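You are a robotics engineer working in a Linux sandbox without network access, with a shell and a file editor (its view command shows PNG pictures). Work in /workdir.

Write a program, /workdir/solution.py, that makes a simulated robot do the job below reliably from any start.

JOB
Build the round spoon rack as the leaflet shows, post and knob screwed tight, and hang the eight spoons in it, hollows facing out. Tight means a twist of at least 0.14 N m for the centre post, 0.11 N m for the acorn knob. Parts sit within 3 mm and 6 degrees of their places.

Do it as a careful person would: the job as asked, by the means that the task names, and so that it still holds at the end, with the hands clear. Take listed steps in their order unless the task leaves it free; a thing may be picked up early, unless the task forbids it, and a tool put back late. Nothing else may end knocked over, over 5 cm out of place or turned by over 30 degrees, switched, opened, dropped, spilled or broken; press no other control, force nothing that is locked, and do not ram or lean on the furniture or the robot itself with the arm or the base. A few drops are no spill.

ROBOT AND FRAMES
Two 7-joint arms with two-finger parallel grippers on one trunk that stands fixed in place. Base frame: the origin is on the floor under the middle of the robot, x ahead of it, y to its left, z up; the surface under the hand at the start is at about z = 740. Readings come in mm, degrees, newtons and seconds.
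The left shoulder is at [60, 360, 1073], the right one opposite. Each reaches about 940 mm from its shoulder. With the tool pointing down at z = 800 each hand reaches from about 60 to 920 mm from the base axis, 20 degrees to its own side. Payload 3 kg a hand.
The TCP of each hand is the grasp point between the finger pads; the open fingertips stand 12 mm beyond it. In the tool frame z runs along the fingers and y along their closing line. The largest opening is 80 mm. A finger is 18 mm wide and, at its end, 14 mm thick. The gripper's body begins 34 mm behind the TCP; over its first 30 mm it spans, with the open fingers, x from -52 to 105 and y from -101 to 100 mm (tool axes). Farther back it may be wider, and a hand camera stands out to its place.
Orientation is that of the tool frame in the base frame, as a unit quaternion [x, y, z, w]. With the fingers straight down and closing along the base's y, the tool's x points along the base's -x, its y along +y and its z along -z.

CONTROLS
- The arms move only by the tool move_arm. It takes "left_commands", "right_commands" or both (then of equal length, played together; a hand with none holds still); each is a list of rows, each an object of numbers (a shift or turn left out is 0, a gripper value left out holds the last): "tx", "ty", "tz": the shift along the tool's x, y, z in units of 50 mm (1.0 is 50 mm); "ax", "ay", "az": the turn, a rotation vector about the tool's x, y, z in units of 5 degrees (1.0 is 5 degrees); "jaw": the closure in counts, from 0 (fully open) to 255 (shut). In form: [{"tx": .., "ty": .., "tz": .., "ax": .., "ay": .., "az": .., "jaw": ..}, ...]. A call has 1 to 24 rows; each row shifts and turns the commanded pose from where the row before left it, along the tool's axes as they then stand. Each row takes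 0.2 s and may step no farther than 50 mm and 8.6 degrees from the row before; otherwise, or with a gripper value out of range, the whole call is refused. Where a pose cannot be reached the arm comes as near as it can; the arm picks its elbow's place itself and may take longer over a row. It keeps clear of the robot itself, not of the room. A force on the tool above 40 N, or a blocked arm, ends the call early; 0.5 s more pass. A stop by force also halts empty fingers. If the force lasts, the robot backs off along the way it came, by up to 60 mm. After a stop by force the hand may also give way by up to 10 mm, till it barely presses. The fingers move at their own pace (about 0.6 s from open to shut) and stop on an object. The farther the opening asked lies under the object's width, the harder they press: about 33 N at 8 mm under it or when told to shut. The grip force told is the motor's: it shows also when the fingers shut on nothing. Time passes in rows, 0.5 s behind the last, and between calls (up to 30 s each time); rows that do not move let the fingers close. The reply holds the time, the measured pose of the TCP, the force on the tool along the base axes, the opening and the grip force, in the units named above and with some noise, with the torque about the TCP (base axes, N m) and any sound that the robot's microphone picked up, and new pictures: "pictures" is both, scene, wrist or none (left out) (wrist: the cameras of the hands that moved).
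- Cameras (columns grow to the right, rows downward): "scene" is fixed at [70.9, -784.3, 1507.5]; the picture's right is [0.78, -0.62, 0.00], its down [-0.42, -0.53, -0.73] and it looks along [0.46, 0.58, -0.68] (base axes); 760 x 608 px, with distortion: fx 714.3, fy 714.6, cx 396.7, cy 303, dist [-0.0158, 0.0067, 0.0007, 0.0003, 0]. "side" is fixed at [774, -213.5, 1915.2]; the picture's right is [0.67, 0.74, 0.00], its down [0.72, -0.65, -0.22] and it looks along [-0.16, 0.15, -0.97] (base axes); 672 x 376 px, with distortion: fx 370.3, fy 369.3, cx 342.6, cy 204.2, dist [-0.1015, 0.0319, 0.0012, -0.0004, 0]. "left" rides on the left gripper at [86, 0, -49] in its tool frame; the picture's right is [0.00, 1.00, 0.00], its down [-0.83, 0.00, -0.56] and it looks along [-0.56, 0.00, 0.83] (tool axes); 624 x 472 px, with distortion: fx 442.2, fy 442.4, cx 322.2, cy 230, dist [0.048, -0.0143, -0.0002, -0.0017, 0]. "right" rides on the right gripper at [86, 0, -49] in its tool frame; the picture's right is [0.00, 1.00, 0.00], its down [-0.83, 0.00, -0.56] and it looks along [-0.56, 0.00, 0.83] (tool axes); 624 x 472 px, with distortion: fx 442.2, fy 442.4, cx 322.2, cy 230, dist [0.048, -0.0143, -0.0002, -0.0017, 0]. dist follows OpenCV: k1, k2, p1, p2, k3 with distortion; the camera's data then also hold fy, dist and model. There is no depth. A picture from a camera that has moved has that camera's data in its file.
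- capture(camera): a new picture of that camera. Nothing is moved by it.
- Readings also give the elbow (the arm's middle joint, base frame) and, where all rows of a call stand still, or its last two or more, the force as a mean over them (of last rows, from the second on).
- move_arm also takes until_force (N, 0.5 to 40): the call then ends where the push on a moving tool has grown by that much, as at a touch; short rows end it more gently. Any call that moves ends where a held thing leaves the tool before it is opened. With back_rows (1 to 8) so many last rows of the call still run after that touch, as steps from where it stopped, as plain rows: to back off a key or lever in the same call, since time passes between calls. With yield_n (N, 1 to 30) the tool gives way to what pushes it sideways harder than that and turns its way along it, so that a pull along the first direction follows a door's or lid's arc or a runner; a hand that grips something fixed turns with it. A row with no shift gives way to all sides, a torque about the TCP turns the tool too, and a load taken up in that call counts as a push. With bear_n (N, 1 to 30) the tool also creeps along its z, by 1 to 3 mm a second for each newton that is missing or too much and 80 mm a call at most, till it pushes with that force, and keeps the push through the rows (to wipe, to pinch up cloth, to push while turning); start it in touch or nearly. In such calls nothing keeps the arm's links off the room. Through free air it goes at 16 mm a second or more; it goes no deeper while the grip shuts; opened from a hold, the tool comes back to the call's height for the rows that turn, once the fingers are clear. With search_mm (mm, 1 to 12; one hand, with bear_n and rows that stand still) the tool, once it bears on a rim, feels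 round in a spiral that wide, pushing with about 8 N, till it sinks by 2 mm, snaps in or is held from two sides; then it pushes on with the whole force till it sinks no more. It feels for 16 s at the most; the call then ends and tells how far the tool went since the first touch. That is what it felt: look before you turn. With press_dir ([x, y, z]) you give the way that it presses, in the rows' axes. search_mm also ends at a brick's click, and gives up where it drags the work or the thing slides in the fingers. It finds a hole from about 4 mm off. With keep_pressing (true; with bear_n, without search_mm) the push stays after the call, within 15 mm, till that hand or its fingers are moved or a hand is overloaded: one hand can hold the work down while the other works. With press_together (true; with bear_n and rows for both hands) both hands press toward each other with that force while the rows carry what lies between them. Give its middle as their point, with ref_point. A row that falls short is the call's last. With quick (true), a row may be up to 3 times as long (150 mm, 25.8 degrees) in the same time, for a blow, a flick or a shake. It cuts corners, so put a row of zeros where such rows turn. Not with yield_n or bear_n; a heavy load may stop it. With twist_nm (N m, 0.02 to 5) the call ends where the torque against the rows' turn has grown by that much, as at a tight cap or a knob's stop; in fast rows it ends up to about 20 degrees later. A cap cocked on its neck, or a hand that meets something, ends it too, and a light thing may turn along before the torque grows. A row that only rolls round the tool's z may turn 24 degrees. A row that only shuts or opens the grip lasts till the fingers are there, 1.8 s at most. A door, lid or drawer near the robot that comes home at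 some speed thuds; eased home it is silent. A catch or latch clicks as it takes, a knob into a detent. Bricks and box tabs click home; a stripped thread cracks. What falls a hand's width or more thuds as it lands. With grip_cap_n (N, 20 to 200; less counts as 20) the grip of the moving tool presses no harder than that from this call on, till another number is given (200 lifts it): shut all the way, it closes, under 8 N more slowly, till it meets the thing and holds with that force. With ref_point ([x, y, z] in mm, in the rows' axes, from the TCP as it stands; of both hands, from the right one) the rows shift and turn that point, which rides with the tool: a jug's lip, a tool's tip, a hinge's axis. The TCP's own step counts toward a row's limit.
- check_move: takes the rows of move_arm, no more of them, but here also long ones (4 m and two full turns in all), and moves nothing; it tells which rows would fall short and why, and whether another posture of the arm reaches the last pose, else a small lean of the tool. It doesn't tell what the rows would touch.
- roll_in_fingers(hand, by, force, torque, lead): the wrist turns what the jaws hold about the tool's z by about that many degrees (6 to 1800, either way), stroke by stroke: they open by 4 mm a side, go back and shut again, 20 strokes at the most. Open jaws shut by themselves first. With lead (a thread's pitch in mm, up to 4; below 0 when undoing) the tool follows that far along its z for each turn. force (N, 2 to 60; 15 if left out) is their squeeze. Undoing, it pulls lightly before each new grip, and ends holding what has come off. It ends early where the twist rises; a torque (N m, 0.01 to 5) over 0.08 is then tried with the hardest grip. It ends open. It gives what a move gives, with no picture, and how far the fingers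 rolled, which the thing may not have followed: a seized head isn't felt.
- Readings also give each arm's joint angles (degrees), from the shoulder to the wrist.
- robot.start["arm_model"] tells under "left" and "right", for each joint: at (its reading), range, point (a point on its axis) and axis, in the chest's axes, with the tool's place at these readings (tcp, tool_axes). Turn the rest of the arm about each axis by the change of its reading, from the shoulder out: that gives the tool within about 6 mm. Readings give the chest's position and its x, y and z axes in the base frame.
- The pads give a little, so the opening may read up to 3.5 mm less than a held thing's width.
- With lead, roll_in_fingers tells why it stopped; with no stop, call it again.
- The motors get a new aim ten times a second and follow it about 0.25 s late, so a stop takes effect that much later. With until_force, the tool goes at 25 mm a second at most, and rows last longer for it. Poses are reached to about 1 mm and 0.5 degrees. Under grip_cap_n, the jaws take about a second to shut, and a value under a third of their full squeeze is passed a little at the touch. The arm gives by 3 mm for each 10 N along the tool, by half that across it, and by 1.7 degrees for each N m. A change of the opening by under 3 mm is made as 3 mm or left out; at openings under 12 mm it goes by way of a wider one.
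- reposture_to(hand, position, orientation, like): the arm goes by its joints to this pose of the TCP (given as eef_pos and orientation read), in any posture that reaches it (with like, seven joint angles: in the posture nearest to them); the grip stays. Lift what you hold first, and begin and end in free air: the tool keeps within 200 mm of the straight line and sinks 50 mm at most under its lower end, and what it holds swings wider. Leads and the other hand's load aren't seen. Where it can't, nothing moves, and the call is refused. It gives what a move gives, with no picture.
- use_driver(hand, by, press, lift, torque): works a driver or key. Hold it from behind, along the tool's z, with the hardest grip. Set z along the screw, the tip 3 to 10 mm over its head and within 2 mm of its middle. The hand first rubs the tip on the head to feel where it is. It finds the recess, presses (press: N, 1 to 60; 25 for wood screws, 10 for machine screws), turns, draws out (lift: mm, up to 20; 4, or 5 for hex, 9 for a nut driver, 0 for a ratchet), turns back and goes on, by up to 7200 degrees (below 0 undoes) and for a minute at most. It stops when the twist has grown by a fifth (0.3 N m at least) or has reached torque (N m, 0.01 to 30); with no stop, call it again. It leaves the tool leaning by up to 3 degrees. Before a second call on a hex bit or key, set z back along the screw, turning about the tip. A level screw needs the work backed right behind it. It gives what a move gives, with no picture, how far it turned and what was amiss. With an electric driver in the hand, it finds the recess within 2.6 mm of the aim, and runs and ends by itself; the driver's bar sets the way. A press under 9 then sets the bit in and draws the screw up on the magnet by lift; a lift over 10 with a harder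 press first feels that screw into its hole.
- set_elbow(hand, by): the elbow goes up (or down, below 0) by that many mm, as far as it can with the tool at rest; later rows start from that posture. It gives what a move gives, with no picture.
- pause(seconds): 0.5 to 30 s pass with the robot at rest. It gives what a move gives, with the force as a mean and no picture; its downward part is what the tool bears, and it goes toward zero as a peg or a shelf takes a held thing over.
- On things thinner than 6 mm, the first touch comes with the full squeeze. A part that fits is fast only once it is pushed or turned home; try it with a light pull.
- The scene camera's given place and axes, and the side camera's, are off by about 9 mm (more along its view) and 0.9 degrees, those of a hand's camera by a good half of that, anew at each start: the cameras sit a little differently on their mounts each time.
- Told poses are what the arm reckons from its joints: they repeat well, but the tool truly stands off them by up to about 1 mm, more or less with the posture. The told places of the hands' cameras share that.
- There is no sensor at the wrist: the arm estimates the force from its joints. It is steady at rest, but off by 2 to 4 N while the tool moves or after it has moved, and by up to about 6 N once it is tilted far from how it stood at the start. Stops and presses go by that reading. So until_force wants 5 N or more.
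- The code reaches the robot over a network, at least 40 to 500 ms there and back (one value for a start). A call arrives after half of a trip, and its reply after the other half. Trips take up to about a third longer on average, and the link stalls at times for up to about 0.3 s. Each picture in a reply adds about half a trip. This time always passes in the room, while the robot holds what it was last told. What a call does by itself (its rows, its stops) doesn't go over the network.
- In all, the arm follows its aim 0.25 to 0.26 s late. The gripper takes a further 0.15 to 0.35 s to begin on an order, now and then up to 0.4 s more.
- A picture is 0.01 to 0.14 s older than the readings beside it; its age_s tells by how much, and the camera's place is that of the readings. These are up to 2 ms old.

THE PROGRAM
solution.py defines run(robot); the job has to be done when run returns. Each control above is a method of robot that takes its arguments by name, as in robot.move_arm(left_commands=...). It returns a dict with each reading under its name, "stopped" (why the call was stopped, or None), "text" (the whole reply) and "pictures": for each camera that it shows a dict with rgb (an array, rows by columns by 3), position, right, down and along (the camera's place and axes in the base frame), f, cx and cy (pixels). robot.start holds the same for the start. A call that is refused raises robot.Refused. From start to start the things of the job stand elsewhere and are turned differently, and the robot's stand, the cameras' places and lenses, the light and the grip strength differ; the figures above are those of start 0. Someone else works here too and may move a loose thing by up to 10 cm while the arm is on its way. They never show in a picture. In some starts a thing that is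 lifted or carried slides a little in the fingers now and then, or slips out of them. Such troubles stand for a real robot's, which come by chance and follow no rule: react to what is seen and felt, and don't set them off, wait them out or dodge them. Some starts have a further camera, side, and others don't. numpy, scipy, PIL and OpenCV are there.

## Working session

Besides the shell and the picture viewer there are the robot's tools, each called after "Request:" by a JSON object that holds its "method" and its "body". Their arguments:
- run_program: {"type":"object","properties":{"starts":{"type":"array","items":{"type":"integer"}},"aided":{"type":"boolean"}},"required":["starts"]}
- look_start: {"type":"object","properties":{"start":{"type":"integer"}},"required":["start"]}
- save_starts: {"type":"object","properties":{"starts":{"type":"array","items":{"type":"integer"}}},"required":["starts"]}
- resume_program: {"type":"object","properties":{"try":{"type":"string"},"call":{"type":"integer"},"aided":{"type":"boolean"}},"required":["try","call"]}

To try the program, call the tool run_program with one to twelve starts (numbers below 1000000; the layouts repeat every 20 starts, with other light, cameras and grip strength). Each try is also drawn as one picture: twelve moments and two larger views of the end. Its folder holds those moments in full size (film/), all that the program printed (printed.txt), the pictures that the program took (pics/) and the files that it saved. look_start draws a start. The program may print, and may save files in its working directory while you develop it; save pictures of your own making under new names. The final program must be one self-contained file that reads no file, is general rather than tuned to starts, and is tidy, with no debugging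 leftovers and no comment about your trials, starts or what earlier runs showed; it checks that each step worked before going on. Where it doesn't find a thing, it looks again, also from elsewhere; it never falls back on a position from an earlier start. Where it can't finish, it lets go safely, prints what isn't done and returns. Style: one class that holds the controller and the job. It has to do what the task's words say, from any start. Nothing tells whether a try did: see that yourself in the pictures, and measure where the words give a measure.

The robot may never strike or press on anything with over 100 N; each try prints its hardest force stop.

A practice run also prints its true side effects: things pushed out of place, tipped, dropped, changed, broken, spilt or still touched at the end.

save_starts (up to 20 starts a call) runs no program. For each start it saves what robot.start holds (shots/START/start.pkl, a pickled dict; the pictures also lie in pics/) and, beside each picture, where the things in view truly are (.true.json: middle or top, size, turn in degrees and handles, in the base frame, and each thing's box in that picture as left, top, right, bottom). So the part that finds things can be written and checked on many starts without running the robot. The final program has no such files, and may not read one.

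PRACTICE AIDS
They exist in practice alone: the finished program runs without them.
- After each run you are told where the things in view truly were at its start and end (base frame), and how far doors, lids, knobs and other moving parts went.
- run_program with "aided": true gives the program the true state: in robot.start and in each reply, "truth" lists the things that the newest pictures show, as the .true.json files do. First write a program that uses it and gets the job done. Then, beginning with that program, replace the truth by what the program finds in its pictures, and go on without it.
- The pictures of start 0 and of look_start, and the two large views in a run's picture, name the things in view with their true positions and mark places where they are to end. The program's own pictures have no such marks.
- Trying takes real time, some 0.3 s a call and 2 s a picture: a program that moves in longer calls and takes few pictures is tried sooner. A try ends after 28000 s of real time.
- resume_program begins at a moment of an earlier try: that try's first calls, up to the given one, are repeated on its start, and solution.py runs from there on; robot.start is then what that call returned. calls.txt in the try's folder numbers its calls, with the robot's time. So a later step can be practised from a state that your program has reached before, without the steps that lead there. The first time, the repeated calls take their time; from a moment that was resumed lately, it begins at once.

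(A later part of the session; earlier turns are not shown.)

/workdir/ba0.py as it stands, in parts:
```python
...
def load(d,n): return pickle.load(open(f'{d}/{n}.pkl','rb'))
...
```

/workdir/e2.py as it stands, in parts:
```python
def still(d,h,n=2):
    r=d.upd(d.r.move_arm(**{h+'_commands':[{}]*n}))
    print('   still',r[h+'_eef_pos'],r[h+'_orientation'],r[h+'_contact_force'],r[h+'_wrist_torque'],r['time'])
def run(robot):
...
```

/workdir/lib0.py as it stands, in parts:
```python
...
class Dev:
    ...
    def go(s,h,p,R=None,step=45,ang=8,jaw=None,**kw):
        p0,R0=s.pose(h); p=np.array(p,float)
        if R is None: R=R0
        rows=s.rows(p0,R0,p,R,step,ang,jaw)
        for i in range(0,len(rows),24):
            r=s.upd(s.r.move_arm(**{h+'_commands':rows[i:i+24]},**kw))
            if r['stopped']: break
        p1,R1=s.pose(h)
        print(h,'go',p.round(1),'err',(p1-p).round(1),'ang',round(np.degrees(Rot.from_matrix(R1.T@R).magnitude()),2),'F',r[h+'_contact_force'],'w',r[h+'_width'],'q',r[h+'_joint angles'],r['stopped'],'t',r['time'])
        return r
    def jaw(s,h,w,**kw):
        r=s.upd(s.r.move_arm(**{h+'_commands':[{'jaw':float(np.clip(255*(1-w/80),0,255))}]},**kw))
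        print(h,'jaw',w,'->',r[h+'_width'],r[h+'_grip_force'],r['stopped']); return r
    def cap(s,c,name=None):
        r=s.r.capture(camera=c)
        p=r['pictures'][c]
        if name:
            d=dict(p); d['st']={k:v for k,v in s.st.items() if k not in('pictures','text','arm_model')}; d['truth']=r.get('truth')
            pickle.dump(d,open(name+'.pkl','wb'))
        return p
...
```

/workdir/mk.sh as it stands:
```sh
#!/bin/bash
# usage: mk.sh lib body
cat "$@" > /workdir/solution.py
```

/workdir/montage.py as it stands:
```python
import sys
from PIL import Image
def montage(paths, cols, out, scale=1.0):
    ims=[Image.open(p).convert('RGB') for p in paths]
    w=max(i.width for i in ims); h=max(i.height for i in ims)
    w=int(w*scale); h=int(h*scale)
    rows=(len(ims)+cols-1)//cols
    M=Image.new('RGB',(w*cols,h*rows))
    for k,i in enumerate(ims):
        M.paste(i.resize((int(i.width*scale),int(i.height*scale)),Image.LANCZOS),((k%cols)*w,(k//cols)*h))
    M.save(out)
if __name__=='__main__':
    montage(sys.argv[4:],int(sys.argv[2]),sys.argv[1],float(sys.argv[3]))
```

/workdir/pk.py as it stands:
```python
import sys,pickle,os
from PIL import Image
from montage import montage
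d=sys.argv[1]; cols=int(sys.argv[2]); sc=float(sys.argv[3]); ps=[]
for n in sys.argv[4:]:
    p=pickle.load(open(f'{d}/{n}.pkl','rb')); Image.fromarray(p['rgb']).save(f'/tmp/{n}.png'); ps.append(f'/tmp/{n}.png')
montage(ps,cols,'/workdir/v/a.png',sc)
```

View /workdir/v/a.png

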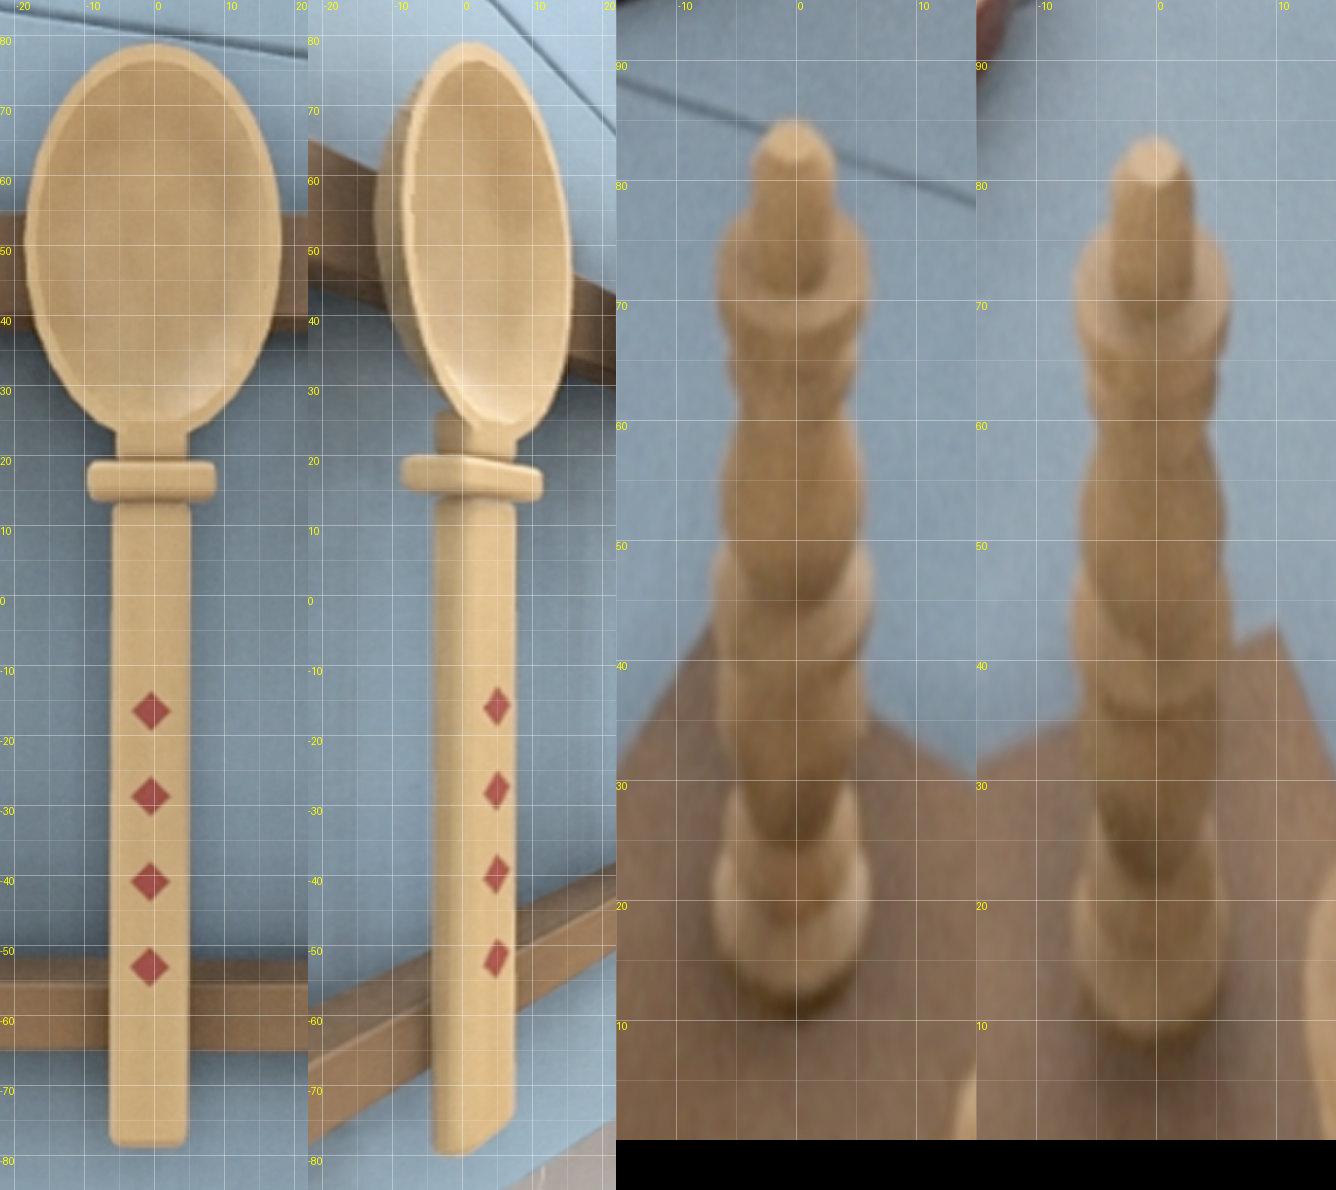

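```bash
cd /workdir; cat > kin.py <<'E'
import numpy as np, pickle
from scipy.spatial.transform import Rotation as Rot
DOWN=np.diag([-1.,1,-1])
def rz(d): return Rot.from_euler('z',d,degrees=True).as_matrix()
def ry(d): return Rot.from_euler('y',d,degrees=True).as_matrix()
def rx(d): return Rot.from_euler('x',d,degrees=True).as_matrix()
def rod(a,t):
    K=np.array([[0,-a[2],a[1]],[a[2],0,-a[0]],[-a[1],a[0],0]]); return np.eye(3)+np.sin(t)*K+(1-np.cos(t))*K@K
class Kin:
    def __init__(s,start,h):
        m=start['arm_model'][h]; c=np.array(start['chest position'])
        s.at=np.array(m['at']); s.lo,s.hi=np.array(m['range']).T; s.pt=np.array(m['point'])+c; s.ax=np.array(m['axis']); s.ax/=np.linalg.norm(s.ax,axis=1)[:,None]
        s.tcp=np.array(m['tcp'])+c; s.R=np.array(m['tool_axes']).T
    def fk(s,q):
        R=np.eye(3); t=np.zeros(3); P=[];A=[]
        for i in range(7):
            P.append(R@s.pt[i]+t); A.append(R@s.ax[i])
            r=rod(s.ax[i],np.radians(q[i]-s.at[i])); t=t+R@(s.pt[i]-r@s.pt[i]); R=R@r
        return R@s.tcp+t,R@s.R,np.array(P),np.array(A)
    def ik(s,p,R,q,null=0.0,n=60):
        q=np.array(q,float); mid=(s.lo+s.hi)/2; half=(s.hi-s.lo)/2
        for it in range(n):
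            t,r,P,A=s.fk(q)
            e=np.r_[(p-t)/300,Rot.from_matrix(R@r.T).as_rotvec()]
            J=np.r_[np.cross(A,t-P).T/300,A.T]
            Ji=J.T@np.linalg.inv(J@J.T+1e-3*np.eye(6))
            dq=Ji@e
            if null and it<n-8:
                u=(q-mid)/half; g=-(u**7*3+0.15*u*np.array([1,0,1,0,1,0,0]))
                dq+=null*(np.eye(7)-Ji@J)@g
            dq*=min(1,0.3/np.abs(dq).max()); q=np.clip(q+np.degrees(dq),s.lo,s.hi)
        t,r,P,A=s.fk(q)
        return q,np.linalg.norm(p-t)+np.degrees(Rot.from_matrix(R@r.T).magnitude())*5,np.minimum(q-s.lo,s.hi-q).min(),P
if __name__=='__main__':
    np.set_printoptions(precision=0,suppress=True,linewidth=200)
    st=pickle.load(open('shots/0/start.pkl','rb'))
    L=Kin(st,'left'); Rr=Kin(st,'right')
    print(L.fk([12.5, 12.1, 10.0, 136.9, -4.0, 31.2, 25.7])[0],[524.1, 165.2, 872.1])
    print(Rr.fk([-5.3, 29.3, 13.3, 105.0, -28.7, 49.1, -74.4])[0],[704.6,-317.4,899])
    for p in ([330,0,900],[450,0,900],[520,100,900],[420,-120,900]):
        for yaw in (-30,-45,-60,-75,-90,-105):
            R=rz(yaw)@ry(-90)@DOWN
            q,e,m,P=L.ik(np.array(p,float),R,[0,20,20,120,-60,40,0],0.5)
            print(p,yaw,q,round(e),round(m),'elbow',P[3],'wrist',P[4])
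    for c in ([692,-95],[470,-24],[619,73],[565,-206]):
        print(c)
        for az in range(20,140,10):
            R=rz(az+180)@DOWN; p=np.r_[np.array(c)+82*np.array([np.cos(np.radians(az)),np.sin(np.radians(az))]),920]
            o=[]
            for q7 in (100,-190):
                q,e,m,P=Rr.ik(p,R,[10,30,10,100,0,50,q7],0.5); o.append((q,round(e),round(m)))
            print('  ',az,*o[0],*o[1])
E
python3 kin.py
```

```text
[524. 165. 872.] [524.1, 165.2, 872.1]
[ 704. -317.  899.] [704.6, -317.4, 899]
[330, 0, 900] -30 [ -24.   51.   66.  167. -164.  102.  119.] 183 0 elbow [ 335.  400. 1244.] wrist [181. 165. 969.]
[330, 0, 900] -45 [ -39.   47.   70.  170. -164.   79.  119.] 283 0 elbow [ 302.  458. 1269.] wrist [214. 206. 981.]
[330, 0, 900] -60 [ -78.   99.   49.  157. -164.   32.   75.] 336 0 elbow [182. 645. 970.] wrist [280. 277. 873.]
[330, 0, 900] -75 [-51.  99.  50. 162. -41. -33. -90.] 55 0 elbow [298. 558. 971.] wrist [197. 186. 897.]
[330, 0, 900] -90 [-56.  99.  48. 149. -88. -16. -43.] 0 0 elbow [281. 577. 969.] wrist [270. 207. 835.]
[330, 0, 900] -105 [ -51.   64.   72.  150.   70.   32. -164.] 0 24 elbow [ 308.  540. 1186.] wrist [361. 206. 985.]
[450, 0, 900] -30 [ -35.   53.   66.  155. -164.   82.  119.] 216 0 elbow [ 327.  457. 1234.] wrist [294. 168. 969.]
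[450, 0, 900] -45 [ -54.   83.   67.  152. -164.   54.  112.] 319 0 elbow [ 307.  573. 1080.] wrist [330. 205. 945.]
[450, 0, 900] -60 [-47.  99.  60. 150. -34. -33. -88.] 115 0 elbow [320. 535. 982.] wrist [278. 154. 895.]
[450, 0, 900] -75 [-48.  95.  56. 142. -62. -30. -55.] 0 3 elbow [319. 545. 999.] wrist [327. 181. 850.]
[450, 0, 900] -90 [ -44.   57.   66.  137.   88.   39. -171.] 0 37 elbow [ 316.  502. 1217.] wrist [436. 207. 987.]
[450, 0, 900] -105 [ -42.   59.   64.  132.   62.   45. -151.] 0 40 elbow [ 324.  500. 1205.] wrist [463. 211. 977.]
[520, 100, 900] -30 [ -64.   74.   67.  154. -164.   61.  119.] 316 0 elbow [ 267.  606. 1131.] wrist [348. 264. 955.]
[520, 100, 900] -45 [ -91.   99.   60.  138. -164.   16.   43.] 263 0 elbow [127. 667. 983.] wrist [405. 416. 862.]
[520, 100, 900] -60 [-61.  96.  56. 144. -57. -31. -61.] 0 2 elbow [268. 599. 996.] wrist [350. 241. 858.]
[520, 100, 900] -75 [ -54.   89.   55.  121. -116.  -31.    6.] 0 2 elbow [ 300.  578. 1031.] wrist [476. 302. 813.]
[520, 100, 900] -90 [ -56.   59.   65.  133.   64.   44. -153.] 0 40 elbow [ 282.  559. 1205.] wrist [480. 307. 979.]
[520, 100, 900] -105 [ -47.   53.   56.  124.   53.   61. -144.] 0 46 elbow [ 303.  518. 1224.] wrist [523. 313. 971.]
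[420, -120, 900] -30 [ -11.   59.   63.  141. -164.   90.  119.] 132 0 elbow [ 359.  343. 1203.] wrist [273.  46. 960.]
[420, -120, 900] -45 [ -21.   61.   65.  142. -164.   71.  119.] 218 0 elbow [ 360.  394. 1198.] wrist [310.  83. 963.]
[420, -120, 900] -60 [ -40.   99.   71.  134. -164.   39.   97.] 253 0 elbow [347. 496. 997.] wrist [380. 112. 922.]
[420, -120, 900] -75 [-27.  99.  64. 135. -38. -33. -75.] 54 0 elbow [367. 431. 988.] wrist [289.  62. 878.]
[420, -120, 900] -90 [-29.  99.  60. 120. -92. -22. -20.] 2 0 elbow [363. 443. 983.] wrist [390.  87. 818.]
[420, -120, 900] -105 [ -22.   60.   63.  124.   79.   40. -160.] 0 39 elbow [ 358.  403. 1200.] wrist [444.  88. 983.]
[692, -95]
   20 [ 58.  81. -84.  60.  79.  89. 119.] 199 0 [  -1.   58.   41.   63.  -36.   71. -163.] 0 41
   30 [ 59.  80. -83.  60.  78.  89. 119.] 154 0 [  -4.   61.   49.   62.  -43.   73. -170.] 0 38
   40 [ 61.  80. -83.  61.  78.  89. 119.] 107 0 [  -6.   64.   56.   63.  -50.   76. -176.] 0 33
   50 [ 63.  79. -82.  64.  76.  88. 119.] 59 0 [  -8.   66.   62.   65.  -56.   78. -183.] 0 26
   60 [ 66.  76. -78.  67.  72.  85. 119.] 10 0 [ -10.   69.   68.   67.  -62.   79. -190.] 0 19
   70 [ 68.  72. -75.  71.  68.  82. 111.] 0 8 [ -13.   71.   73.   71.  -66.   81. -197.] 0 12
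   80 [ 70.  68. -71.  75.  64.  79. 102.] 0 17 [ -15.   73.   77.   74.  -70.   83. -204.] 0 5
   90 [ 72.  64. -67.  79.  59.  75.  92.] 0 27 [ -18.   76.   81.   78.  -74.   85. -209.] 11 0
   100 [ 73.  58. -62.  84.  53.  70.  83.] 0 36 [ -20.   78.   85.   82.  -78.   87. -209.] 49 0
   110 [ 71.  50. -55.  89.  44.  64.  76.] 0 43 [ -23.   81.   88.   86.  -81.   89. -209.] 88 0
   120 [ 65.  41. -43.  94.  32.  58.  71.] 0 48 [ -25.   81.   89.   90.  -82.   89. -209.] 130 0
   130 [ 55.  33. -29.  99.  19.  53.  68.] 0 51 [ -28.   82.   90.   94.  -82.   90. -209.] 173 0
[470, -24]
   20 [103.  83. -92. 108.  83.  90. 119.] 180 0 [   2.   26.   37.  113.  -21.   48. -150.] 0 59
   30 [104.  83. -92. 107.  82.  90. 119.] 138 0 [  -6.   30.   47.  112.  -29.   50. -153.] 0 56
   40 [105.  82. -92. 107.  82.  90. 119.] 95 0 [ -13.   37.   57.  111.  -39.   54. -156.] 0 53
   50 [107.  80. -90. 107.  80.  87. 119.] 53 0 [ -17.   44.   66.  110.  -48.   59. -160.] 0 49
   60 [108.  75. -88. 108.  77.  84. 119.] 11 0 [ -20.   51.   73.  110.  -56.   64. -164.] 0 45
   70 [110.  72. -86. 110.  74.  81. 113.] 0 6 [ -22.   56.   77.  111.  -61.   68. -170.] 0 39
   80 [112.  68. -85. 111.  71.  78. 104.] 0 15 [ -23.   61.   80.  112.  -65.   72. -177.] 0 32
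   90 [115.  64. -83. 114.  68.  74.  96.] 0 23 [ -24.   64.   83.  114.  -68.   74. -184.] 0 25
   100 [116.  58. -81. 116.  63.  69.  88.] 0 31 [ -25.   68.   86.  116.  -71.   77. -192.] 0 17
   110 [117.  48. -77. 120.  55.  61.  82.] 0 37 [ -26.   71.   88.  118.  -74.   80. -200.] 0 9
   120 [114.  32. -68. 124.  40.  50.  81.] 0 38 [ -27.   74.   90.  121.  -76.   82. -208.] 0 1
   130 [ 99.  16. -51. 129.  19.  42.  85.] 0 34 [ -29.   79.   93.  123.  -79.   86. -209.] 34 0
[619, 73]
   20 [ 65.  81. -82.  50.  78.  90. 119.] 287 0 [  22.   59.   27.   53.  -24.   72. -156.] 0 40
   30 [ 65.  81. -81.  48.  77.  90. 119.] 246 0 [  21.   62.   33.   50.  -30.   75. -163.] 0 37
   40 [ 66.  80. -80.  47.  76.  89. 119.] 203 0 [  19.   64.   41.   49.  -37.   76. -170.] 0 35
   50 [ 67.  80. -80.  48.  76.  89. 119.] 156 0 [  17.   66.   49.   50.  -45.   78. -177.] 0 32
   60 [ 70.  80. -80.  51.  76.  89. 119.] 106 0 [  15.   68.   56.   52.  -52.   79. -184.] 0 25
   70 [ 73.  78. -78.  54.  74.  88. 119.] 54 0 [  12.   70.   63.   55.  -58.   81. -190.] 0 19
   80 [ 76.  75. -75.  59.  70.  85. 119.] 3 0 [   9.   72.   69.   59.  -63.   82. -197.] 0 12
   90 [ 79.  72. -71.  64.  65.  82. 109.] 0 10 [   6.   74.   74.   64.  -68.   84. -204.] 0 5
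   100 [ 81.  68. -67.  69.  61.  79.  99.] 0 20 [   3.   76.   78.   68.  -72.   85. -209.] 8 0
   110 [ 82.  63. -63.  74.  55.  74.  90.] 0 29 [   1.   78.   83.   73.  -76.   87. -209.] 44 0
   120 [ 82.  56. -56.  80.  47.  69.  82.] 0 37 [  -2.   80.   87.   77.  -80.   89. -209.] 81 0
   130 [ 79.  48. -46.  85.  37.  63.  75.] 0 44 [  -5.   81.   88.   82.  -81.   89. -209.] 122 0
[565, -206]
   20 [ 83.  82. -92. 107.  82.  90. 119.] 84 0 [ -35.   36.   58.  111.  -38.   54. -158.] 0 51
   30 [ 85.  79. -90. 108.  79.  87. 119.] 42 0 [ -40.   45.   67.  111.  -49.   59. -161.] 0 48
   40 [ 87.  74. -88. 109.  76.  83. 119.] 1 0 [ -43.   52.   73.  111.  -56.   65. -166.] 0 43
   50 [ 89.  71. -86. 110.  73.  80. 111.] 0 8 [ -44.   57.   78.  111.  -62.   69. -172.] 0 37
   60 [ 91.  68. -85. 112.  71.  77. 102.] 0 17 [ -45.   61.   81.  113.  -66.   72. -179.] 0 30
   70 [ 93.  63. -83. 115.  68.  74.  93.] 0 26 [ -47.   65.   84.  115.  -69.   75. -186.] 0 23
   80 [ 95.  58. -82. 117.  64.  69.  85.] 0 34 [ -48.   68.   87.  117.  -72.   78. -194.] 0 15
   90 [ 97.  51. -79. 121.  59.  64.  78.] 0 41 [ -49.   72.   89.  119.  -74.   80. -201.] 0 8
   100 [ 97.  39. -75. 125.  48.  55.  73.] 0 46 [ -50.   75.   91.  122.  -77.   83. -209.] 3 0
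   110 [ 86.  20. -60. 130.  25.  43.  78.] 0 41 [ -52.   80.   93.  124.  -80.   87. -209.] 44 0
   120 [ 49.   8. -23. 134.   5.  39.  82.] 0 37 [ -54.   84.   95.  127.  -82.   91. -209.] 87 0
   130 [ 29.   6.  -3. 137.   1.  38.  75.] 0 37 [ -56.   85.   96.  130.  -83.   91. -209.] 135 0
```

```bash
cd /workdir; cat > lib1.py <<'E'
import numpy as np, cv2, pickle, time
from scipy.spatial.transform import Rotation as Rot
E
sed -n '/^DOWN/,/^if __name__/p' kin.py | sed '$d' >> lib1.py; cat >> lib1.py <<'E'
np.set_printoptions(precision=1,suppress=True,linewidth=200)
CAMP=np.array([86,0,-49.]); CAMA=np.array([-0.562,0,0.827])
MODEL=pickle.load(open('/workdir/shots/0/start.pkl','rb')) if False else None
class Dev:
    def __init__(s,robot):
        s.r=robot; s.st=robot.start; s.aim={h:s.pose(h) for h in('left','right')}
        s.k={h:Kin(robot.start,h) for h in('left','right')} if 'arm_model' in robot.start else None
    def pose(s,h):
        return np.array(s.st[h+'_eef_pos'],float), Rot.from_quat(s.st[h+'_orientation']).as_matrix()
    def show(s,h,tag):
        r=s.st; p,R=s.pose(h)
        extra=[l for l in r['text'].split('\n') if not l.startswith(('time','left_','right_','chest'))]
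        print(tag,h[0],p,'e',p-s.aim[h][0],round(np.degrees(Rot.from_matrix(R.T@s.aim[h][1]).magnitude()),1),'F',r[h+'_contact_force'],'T',r[h+'_wrist_torque'],'w',r[h+'_width'],r[h+'_grip_force'],'q',np.round(r[h+'_joint angles']).astype(int),'t',r['time'],*extra)
    def rows(s,p0,R0,p1,R1,step=45,ang=8):
        rv=Rot.from_matrix(R0.T@R1).as_rotvec(degrees=True)
        n=max(1,int(np.ceil(max(np.linalg.norm(p1-p0)/step,np.linalg.norm(rv)/ang))))
        out=[]; R=R0
        for i in range(n):
            t=R.T@((p1-p0)/n)/50; a=rv/n/5
            out.append(dict(zip('tx ty tz ax ay az'.split(),map(float,np.r_[t,a])))); R=R@Rot.from_rotvec(rv/n,degrees=True).as_matrix()
        return out
    def go(s,h,p=None,R=None,step=45,ang=8,hold=0,tag='go',**kw):
        p0,R0=s.aim[h]; p=p0 if p is None else np.array(p,float)
        if R is None: R=R0
        rows=s.rows(p0,R0,p,R,step,ang)+[{}]*hold
        for i in range(0,len(rows),24):
            r=s.st=s.r.move_arm(**{h+'_commands':rows[i:i+24]},**kw)
            if r['stopped']: break
        s.aim[h]=(p,R)
        if tag: s.show(h,tag)
        if r['stopped'] or 'bear_n' in kw or 'yield_n' in kw: s.aim[h]=s.pose(h)
        return r
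    def by(s,h,d,**kw): return s.go(h,s.aim[h][0]+np.array(d),**kw)
    def fine(s,h,p,R=None,n=3,tol=0.35):
        p=np.array(p,float); R=s.aim[h][1] if R is None else R
        s.go(h,p,R,hold=1,tag=None,step=20)
        for i in range(n):
            m,Rm=s.pose(h)
            if np.linalg.norm((m-p)[:2])<tol: break
            s.go(h,s.aim[h][0]+(p-m),hold=1,tag=None)
        print('fine',h[0],i,s.pose(h)[0]-p)
    def rep(s,h,p,R,seed):
        p=np.array(p,float)
        q=s.k[h].ik(p,R,seed,0.5)[0] if s.k else np.array(seed,float)
        s.st=s.r.reposture_to(hand=h,position=p.tolist(),orientation=Rot.from_matrix(R).as_quat().tolist(),like=q.tolist())
        s.aim[h]=(p,R); s.show(h,'rep')
    def jaw(s,h,w,**kw):
        s.st=s.r.move_arm(**{h+'_commands':[{'jaw':float(np.clip(255*(1-w/80),0,255))}]},**kw); s.show(h,'jaw')
    def call(s,h,f,**kw):
        s.st=getattr(s.r,f)(**kw); s.show(h,f); s.aim[h]=s.pose(h)
    def cap(s,c,name=None):
        r=s.r.capture(camera=c); p=r['pictures'][c]
        if name:
            d=dict(p); d['st']={k:v for k,v in r.items() if k not in('pictures','text','arm_model')}
            pickle.dump(d,open(name+'.pkl','wb'))
        return p
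    def lookat(s,h,target,dist,R,name=None):
        s.go(h,np.array(target,float)-R@(CAMP+CAMA*dist),R,hold=1); return s.cap(h,name)
HA=rz(-100)@ry(-90)@DOWN
E
cat > e3.py <<'E'
def run(robot):
    d=Dev(robot); L,R='left','right'
    base=np.array([586.3,42.0,754]); e=np.array([-0.815,-0.579,0])
    Rg=rz(-144.6)@DOWN; g=base+e*6
    d.rep(L,g+[0,0,200],Rg,[10,20,10,120,0,50,-110]); d.jaw(L,50)
    d.go(L,g+[0,0,60]); d.cap(L,'a0'); d.go(L,g+[0,0,1],step=15); d.jaw(L,0); d.cap(L,'a1')
    d.by(L,[0,0,200]); d.cap(L,'a2')
    H=np.array([470,0,930.])
    d.rep(L,H,HA,[-44,57,66,137,88,39,-171]); d.cap(L,'a3')
    RB=rz(-100)@DOWN
    d.rep(R,H+[0,0,130],RB,[20,10,20,120,0,50,100]) if False else None
    RB=rz(80)@DOWN
    d.rep(R,H+[0,0,130],RB,[20,10,20,120,0,50,-40]); d.jaw(R,50); d.cap(R,'a4')
    d.go(R,H+[0,0,37],step=15); d.cap(L,'a5'); d.cap(R,'a6'); d.cap('scene','a7')
    d.jaw(R,0); d.show(L,'L'); d.jaw(L,50); d.go(L,H-HA[:,2]*120); d.cap(R,'a8'); d.cap(L,'a9')
    d.go(L,H-HA[:,2]*220+[0,0,60])
    d.go(R,[560,20,930]); d.go(R,[560,20,790]); d.go(R,[560,20,775],until_force=5,step=4); d.jaw(R,50)
    d.cap(R,'a10')
    d.by(R,[0,0,200]); d.cap(R,'a11')
E
./mk.sh lib1.py e3.py
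```

```text
(no output)
```

Request:
{"method": "run_program", "body": {"starts": [0]}}

```text
start 0: the program ran to its end; ended at 34 s after 31 calls; force stops 0; side effects: none; picture: runs/004_start0/film.png
truly, at the start (base frame, mm): spoon rack foot middle [692.0, -95.0, 819.0], turned 74.0 degrees; large spoon wheel middle [703.0, -312.0, 753.0], turned -96.0 degrees; small crown wheel middle [563.0, -565.0, 751.0], turned 16.0 degrees; boxwood spindle middle [498.0, -210.0, 784.0], turned -99.0 degrees; boxwood spindle middle [491.0, -252.0, 784.0], turned -99.0 degrees; boxwood spindle middle [484.0, -293.0, 784.0], turned -99.0 degrees; boxwood spindle middle [478.0, -335.0, 784.0], turned -99.0 degrees; boxwood spindle middle [541.0, -218.0, 784.0], turned -99.0 degrees; boxwood spindle middle [535.0, -259.0, 784.0], turned -99.0 degrees; boxwood spindle middle [528.0, -300.0, 784.0], turned -99.0 degrees; boxwood spindle middle [521.0, -342.0, 784.0], turned -99.0 degrees; boxwood spoon middle [529.0, 280.0, 756.0], turned -81.0 degrees; boxwood spoon middle [538.0, 223.0, 756.0], turned -81.0 degrees; boxwood spoon middle [547.0, 165.0, 756.0], turned -81.0 degrees; boxwood spoon middle [555.0, 108.0, 756.0], turned -81.0 degrees; boxwood spoon middle [853.0, 296.0, 756.0], turned -127.0 degrees
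truly, at the end (base frame, mm): spoon rack foot middle [692.0, -95.0, 819.0], turned 74.0 degrees; large spoon wheel middle [703.0, -312.0, 753.0], turned -96.0 degrees; small crown wheel middle [563.0, -565.0, 751.0], turned 16.0 degrees; boxwood spindle middle [498.0, -210.0, 784.0], turned -99.0 degrees; boxwood spindle middle [491.0, -252.0, 784.0], turned -99.0 degrees; boxwood spindle middle [484.0, -293.0, 784.0], turned -99.0 degrees; boxwood spindle middle [478.0, -335.0, 784.0], turned -99.0 degrees; boxwood spindle middle [541.0, -218.0, 784.0], turned -99.0 degrees; boxwood spindle middle [535.0, -259.0, 784.0], turned -99.0 degrees; boxwood spindle middle [528.0, -300.0, 784.0], turned -99.0 degrees; boxwood spindle middle [521.0, -342.0, 784.0], turned -99.0 degrees; boxwood spoon middle [529.0, 280.0, 756.0], turned -81.0 degrees; boxwood spoon middle [538.0, 223.0, 756.0], turned -81.0 degrees; boxwood spoon middle [547.0, 165.0, 756.0], turned -81.0 degrees; boxwood spoon middle [555.0, 108.0, 756.0], turned -81.0 degrees; boxwood spoon middle [853.0, 296.0, 756.0], turned -127.0 degrees
] t 17.9 right joints allow a turn about the tool's z of: [150.0, -170.0]
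go r [470.3   0.1 967.3] e [0.3 0.1 0.3] 0.2 F [-2.9, 3.7, 3.0] T [-0.1, -0.47, 0.25] w 49.9 0.2 q [ 21   8  20 126  -4  47 -36] t 20.2 right joints allow a turn about the tool's z of: [150.0, -170.0]
jaw r [470.1   0.2 967.2] e [0.1 0.2 0.2] 0.2 F [-1.2, 2.0, 2.9] T [-0.03, -0.51, 0.16] w 25.9 33.2 q [ 21   8  20 126  -4  47 -36] t 22.8 right joints allow a turn about the tool's z of: [150.0, -170.0]
L l [469.8   0.1 930.2] e [-0.2  0.1  0.2] 0.0 F [-0.6, 2.9, 1.7] T [-0.41, 0.59, -0.26] w 26.9 32.9 q [ -45   56   68  133   68   43 -152] t 22.8 right joints allow a turn about the tool's z of: [150.0, -170.0]
jaw l [469.8   0.2 930.2] e [-0.2  0.2  0.2] 0.1 F [0.8, 2.9, 2.4] T [-0.38, 0.62, -0.15] w 49.8 0.1 q [ -45   56   68  133   68   43 -152] t 24.2 left joints allow a turn about the tool's z of: [100.0, -270.0]
go l [490.  117.9 930.6] e [-0.8 -0.3  0.6] 0.1 F [0.0, 1.8, 1.9] T [-0.34, 0.68, -0.06] w 49.8 0.1 q [ -59   50   64  135   57   56 -146] t 25.4 left joints allow a turn about the tool's z of: [110.0, -270.0]
go l [507.9 217.  990. ] e [-0.3  0.3  0. ] 0.1 F [0.9, 1.7, 1.6] T [-0.42, 0.48, -0.4] w 49.8 0.1 q [ -73   41   68  134   52   71 -138] t 27.1 left joints allow a turn about the tool's z of: [110.0, -260.0]
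go r [560.   20.  929.9] e [ 0.   0.  -0.1] 0.2 F [-0.8, 3.2, 1.5] T [-0.13, -0.1, -0.01] w 25.9 33.4 q [ 21  24  18 109 -10  48 -37] t 28.4 right joints allow a turn about the tool's z of: [170.0, -200.0]
go r [559.9  20.3 790.3] e [-0.1  0.3  0.3] 0.3 F [-1.6, 0.2, 2.5] T [0.19, -0.24, 0.13] w 25.9 33.1 q [ 24  39  14 108 -15  34 -33] t 29.8 right joints allow a turn about the tool's z of: [190.0, -200.0]
go r [560.3  19.8 781.3] e [ 0.3 -0.2  6.3] 0.2 F [-0.3, 1.8, 0.7] T [-0.04, 0.05, 0.07] w 25.9 33.2 q [ 24  40  13 108 -16  34 -33] t 31.3 right joints allow a turn about the tool's z of: [190.0, -200.0] stopped in row 4 (right hand): the force on the tool changed by as much as was asked; the commanded pose now lies on the row's line, as far along as the tool got
jaw r [560.3  19.8 781.3] e [0. 0. 0.] 0.0 F [-0.5, 2.0, 0.6] T [-0.06, 0.05, 0.06] w 49.9 0.1 q [ 24  40  13 108 -16  34 -33] t 32.3 right joints allow a turn about the tool's z of: [190.0, -200.0]
go r [560.3  20.2 981.3] e [0.  0.4 0. ] 0.2 F [-1.1, 1.7, -0.6] T [0.06, -0.08, 0.22] w 49.9 0.1 q [ 20  20  19 107  -8  55 -38] t 34.2 right joints allow a turn about the tool's z of: [160.0, -200.0]
```

```bash
cd /workdir; python3 pk.py runs/004_start0 4 0.72 a0 a1 a2 a3 a4 a5 a6 a7 a8 a9 a10 a11; cut -c1-150 runs/004_start0/printed.txt | head -8
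```

```text
rep l [581.1  38.6 954.3] e [-0.3  0.1  0.3] 0.1 F [-0.9, 1.8, 0.2] T [-0.35, -0.1, 0.15] w 80.0 0.1 q [  15   19   17  112   -7   50 -108] t 3.8
jaw l [581.1  38.5 954.2] e [-0.3 -0.   0.2] 0.1 F [-1.0, 1.9, 0.3] T [-0.37, -0.11, 0.14] w 49.9 0.1 q [  15   19   17  112   -7   50 -108] t 5.0 lef
go l [581.4  37.7 813.8] e [-0.  -0.8 -0.2] 0.1 F [-1.7, 2.1, 0.8] T [-0.35, -0.08, 0.1] w 49.9 0.1 q [  19   34   13  112  -12   35 -105] t 6.4 left 
go l [581.8  38.  754.6] e [ 0.4 -0.5 -0.4] 0.1 F [-0.2, 1.1, 0.3] T [-0.32, 0.05, 0.15] w 49.9 0.1 q [  20   42   11  110  -15   30 -103] t 8.1 left 
jaw l [581.7  38.2 754.6] e [ 0.3 -0.3 -0.4] 0.1 F [-0.1, 1.1, 0.0] T [-0.37, 0.06, 0.15] w 26.9 32.9 q [  20   41   11  110  -15   30 -103] t 9.5 lef
go l [581.   38.6 955. ] e [-0.4  0.1  0. ] 0.1 F [-0.7, 1.2, -1.7] T [-0.14, -0.05, 0.07] w 26.9 33.0 q [  15   19   18  112   -8   50 -108] t 11.4 l
rep l [469.7  -0.1 930.3] e [-0.3 -0.1  0.3] 0.1 F [1.2, 2.3, 1.7] T [-0.36, 0.65, -0.42] w 26.9 32.6 q [ -45   56   68  133   69   43 -152] t 14.5
rep r [ 469.7    0.  1059.3] e [-0.3  0.  -0.7] 0.1 F [0.2, 1.7, -0.1] T [-0.05, -0.13, 0.01] w 80.0 0.0 q [ 21   0  21 120   0  60 -38] t 16.7
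```

View /workdir/v/a.png

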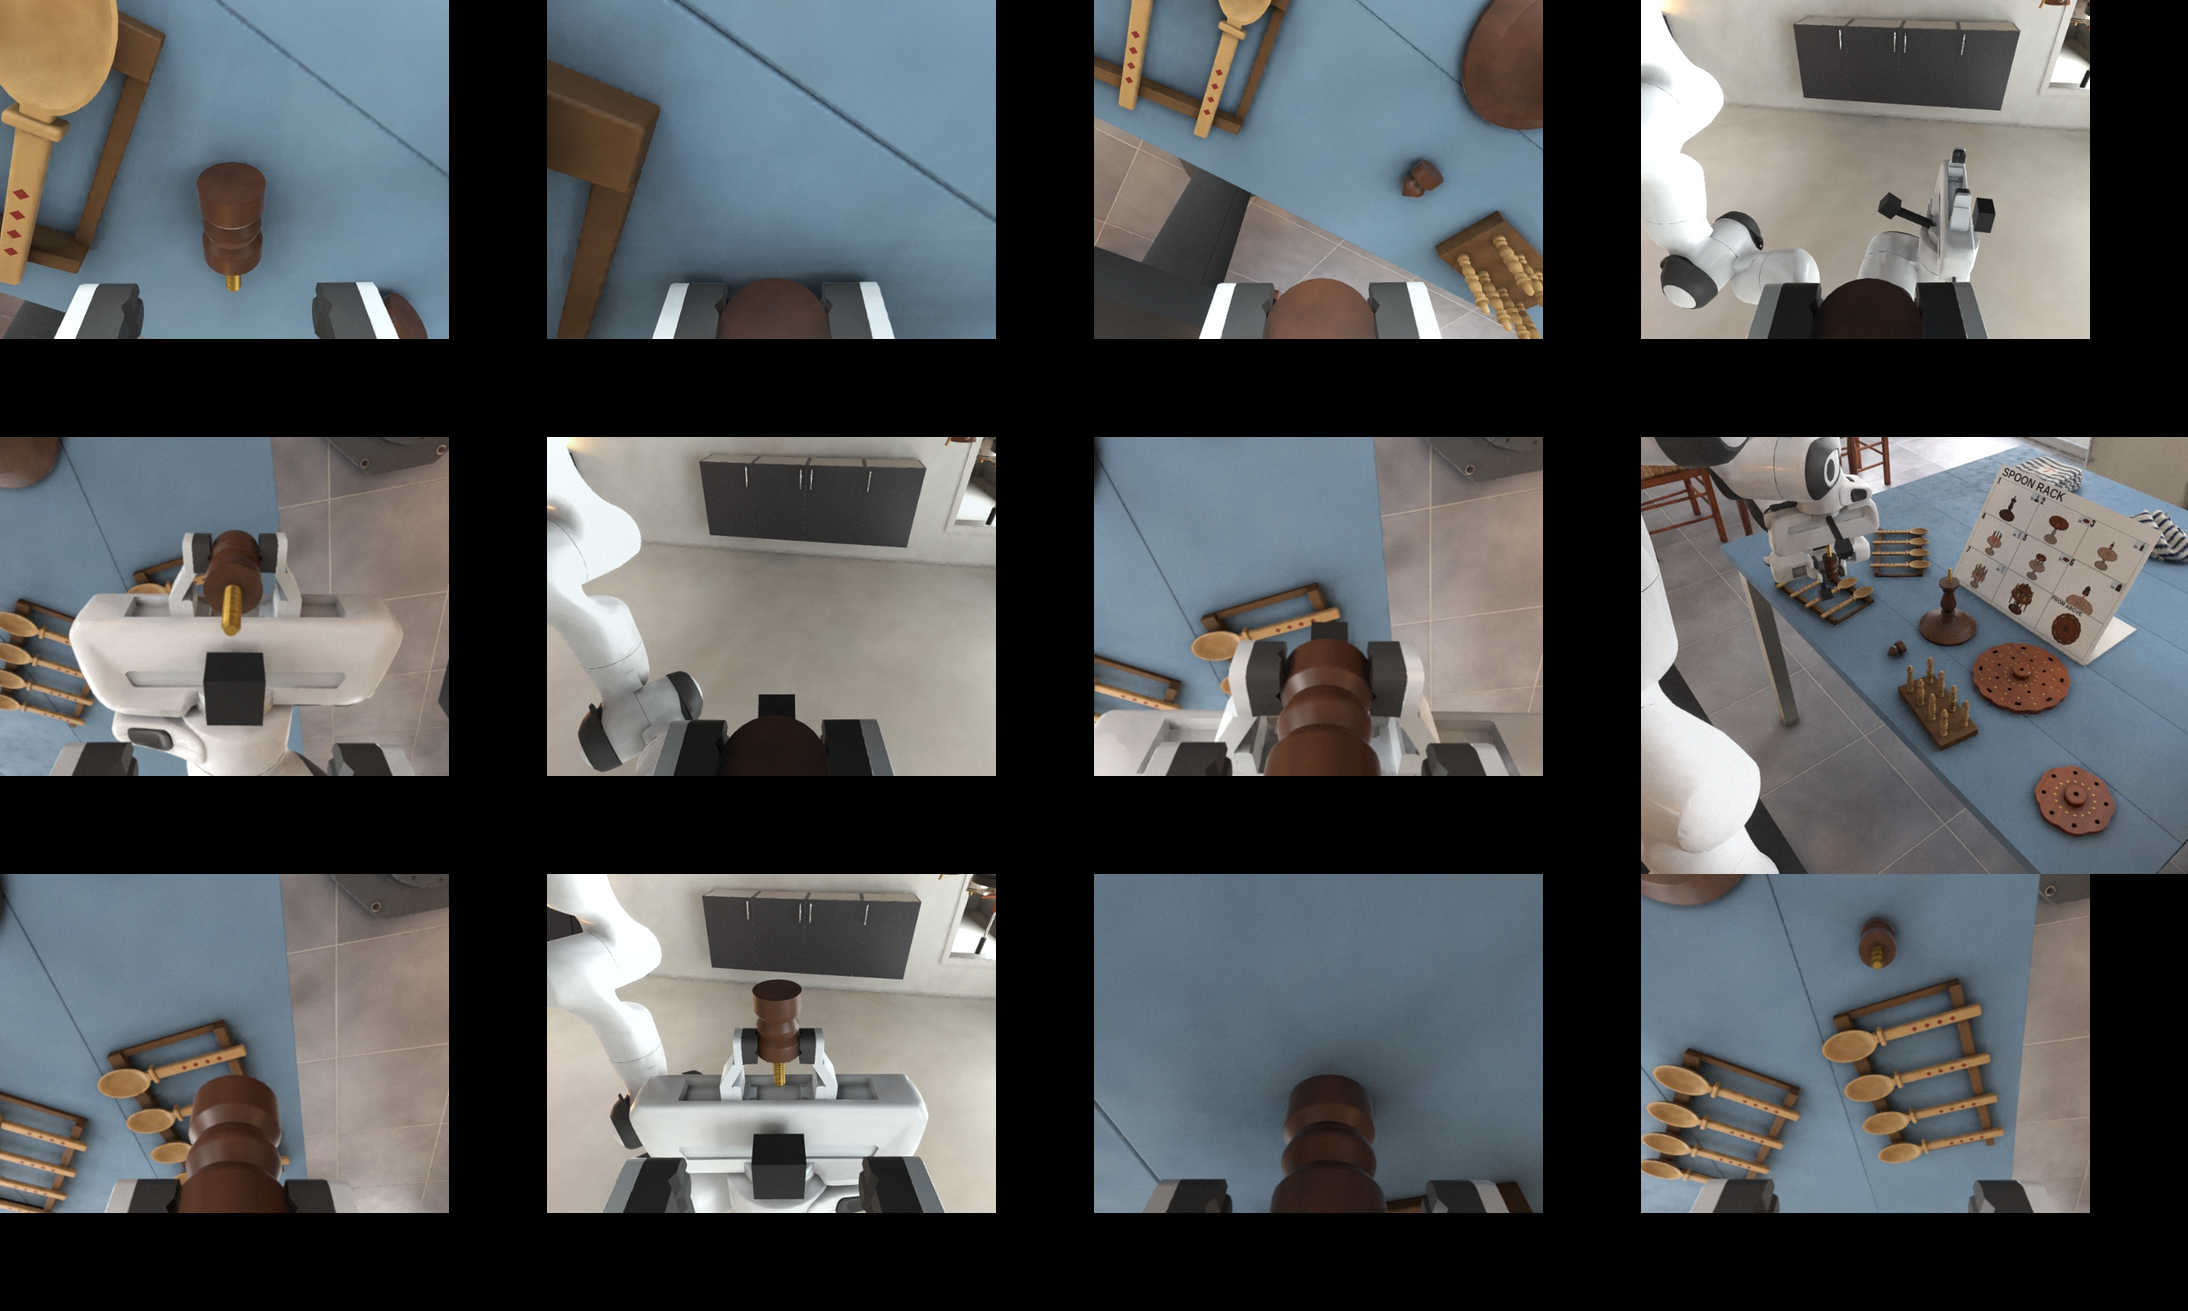

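```bash
cd /workdir; ls; ls runs; python3 - <<'E'
import re
s=open('/workdir/lib1.py').read()
s=s.replace("if not l.startswith(('time','left_','right_','chest'))]","if not l.startswith(('time','left_','right_','chest','left joints','right joints'))]")
s=s.replace("MODEL=pickle.load(open('/workdir/shots/0/start.pkl','rb')) if False else None\n","")
import pickle
st=pickle.load(open('/workdir/shots/0/start.pkl','rb'))
s=s.replace("class Dev:","MODEL="+repr({k:st[k] for k in('arm_model','chest position')})+"\nclass Dev:")
s=s.replace("s.k={h:Kin(robot.start,h) for h in('left','right')} if 'arm_model' in robot.start else None","s.k={h:Kin(MODEL,h) for h in('left','right')}")
open('/workdir/lib1.py','w').write(s)
E
cat > e4.py <<'E'
def run(robot):
    d=Dev(robot); L,R='left','right'; print(list(robot.start))
    # knob: carry it away with the right hand, turned
    d.go(R,[560,-95,980],DOWN); d.jaw(R,45); d.go(R,[560.5,-95.2,790],tag=None); d.go(R,[560.5,-95.2,755],step=15); d.jaw(R,0)
    d.by(R,[0,0,60],tag=None); d.go(R,[555,-75,815],rz(80)@DOWN,tag=None); d.go(R,[555,-75,750],until_force=5,step=5); d.jaw(R,45); d.by(R,[0,0,150],tag=None); d.cap(R,'b0')
    d.go(R,[560,-350,1000],DOWN,tag=None)
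    # wheel
    d.go(R,[703,-311.6,900],DOWN,tag=None); d.jaw(R,55); d.go(R,[703,-311.6,790],tag=None); d.fine(R,[703,-311.6,766]); d.jaw(R,0); d.cap(R,'b1')
    d.go(R,[703,-311.6,950]); d.go(R,[692,-95,950]); d.fine(R,[692,-95,930]); d.cap(R,'b2')
    d.go(R,[692,-95,885],until_force=6,step=5); d.cap(R,'b3'); d.jaw(R,55); d.by(R,[0,0,100]); d.cap(R,'b4')
    # post
    d.go(R,[560,20,990],rz(80)@DOWN,tag=None); d.go(R,[560.3,19.8,783],tag=None); d.jaw(R,0); d.jaw(R,40); d.go(R,None,rz(-10)@DOWN); d.jaw(R,0); d.cap(R,'b5')
    d.go(R,[560,20,990],tag=None); d.go(R,[692,-95,990],rz(100)@DOWN,tag=None); d.fine(R,[692,-95,946]); d.cap(R,'b6')
    d.go(R,[692,-95,930],until_force=5,step=2); d.cap(R,'b7'); d.cap('scene','b8')
E
./mk.sh lib1.py e4.py
```

```text
ba0.py
e1.py
e2.py
e3.py
kin.py
lib0.py
lib1.py
mk.sh
montage.py
pics
pk.py
r2.py
rect.py
runs
shots
solution.py
start0
v
002_start0
003_start0
004_start0
```

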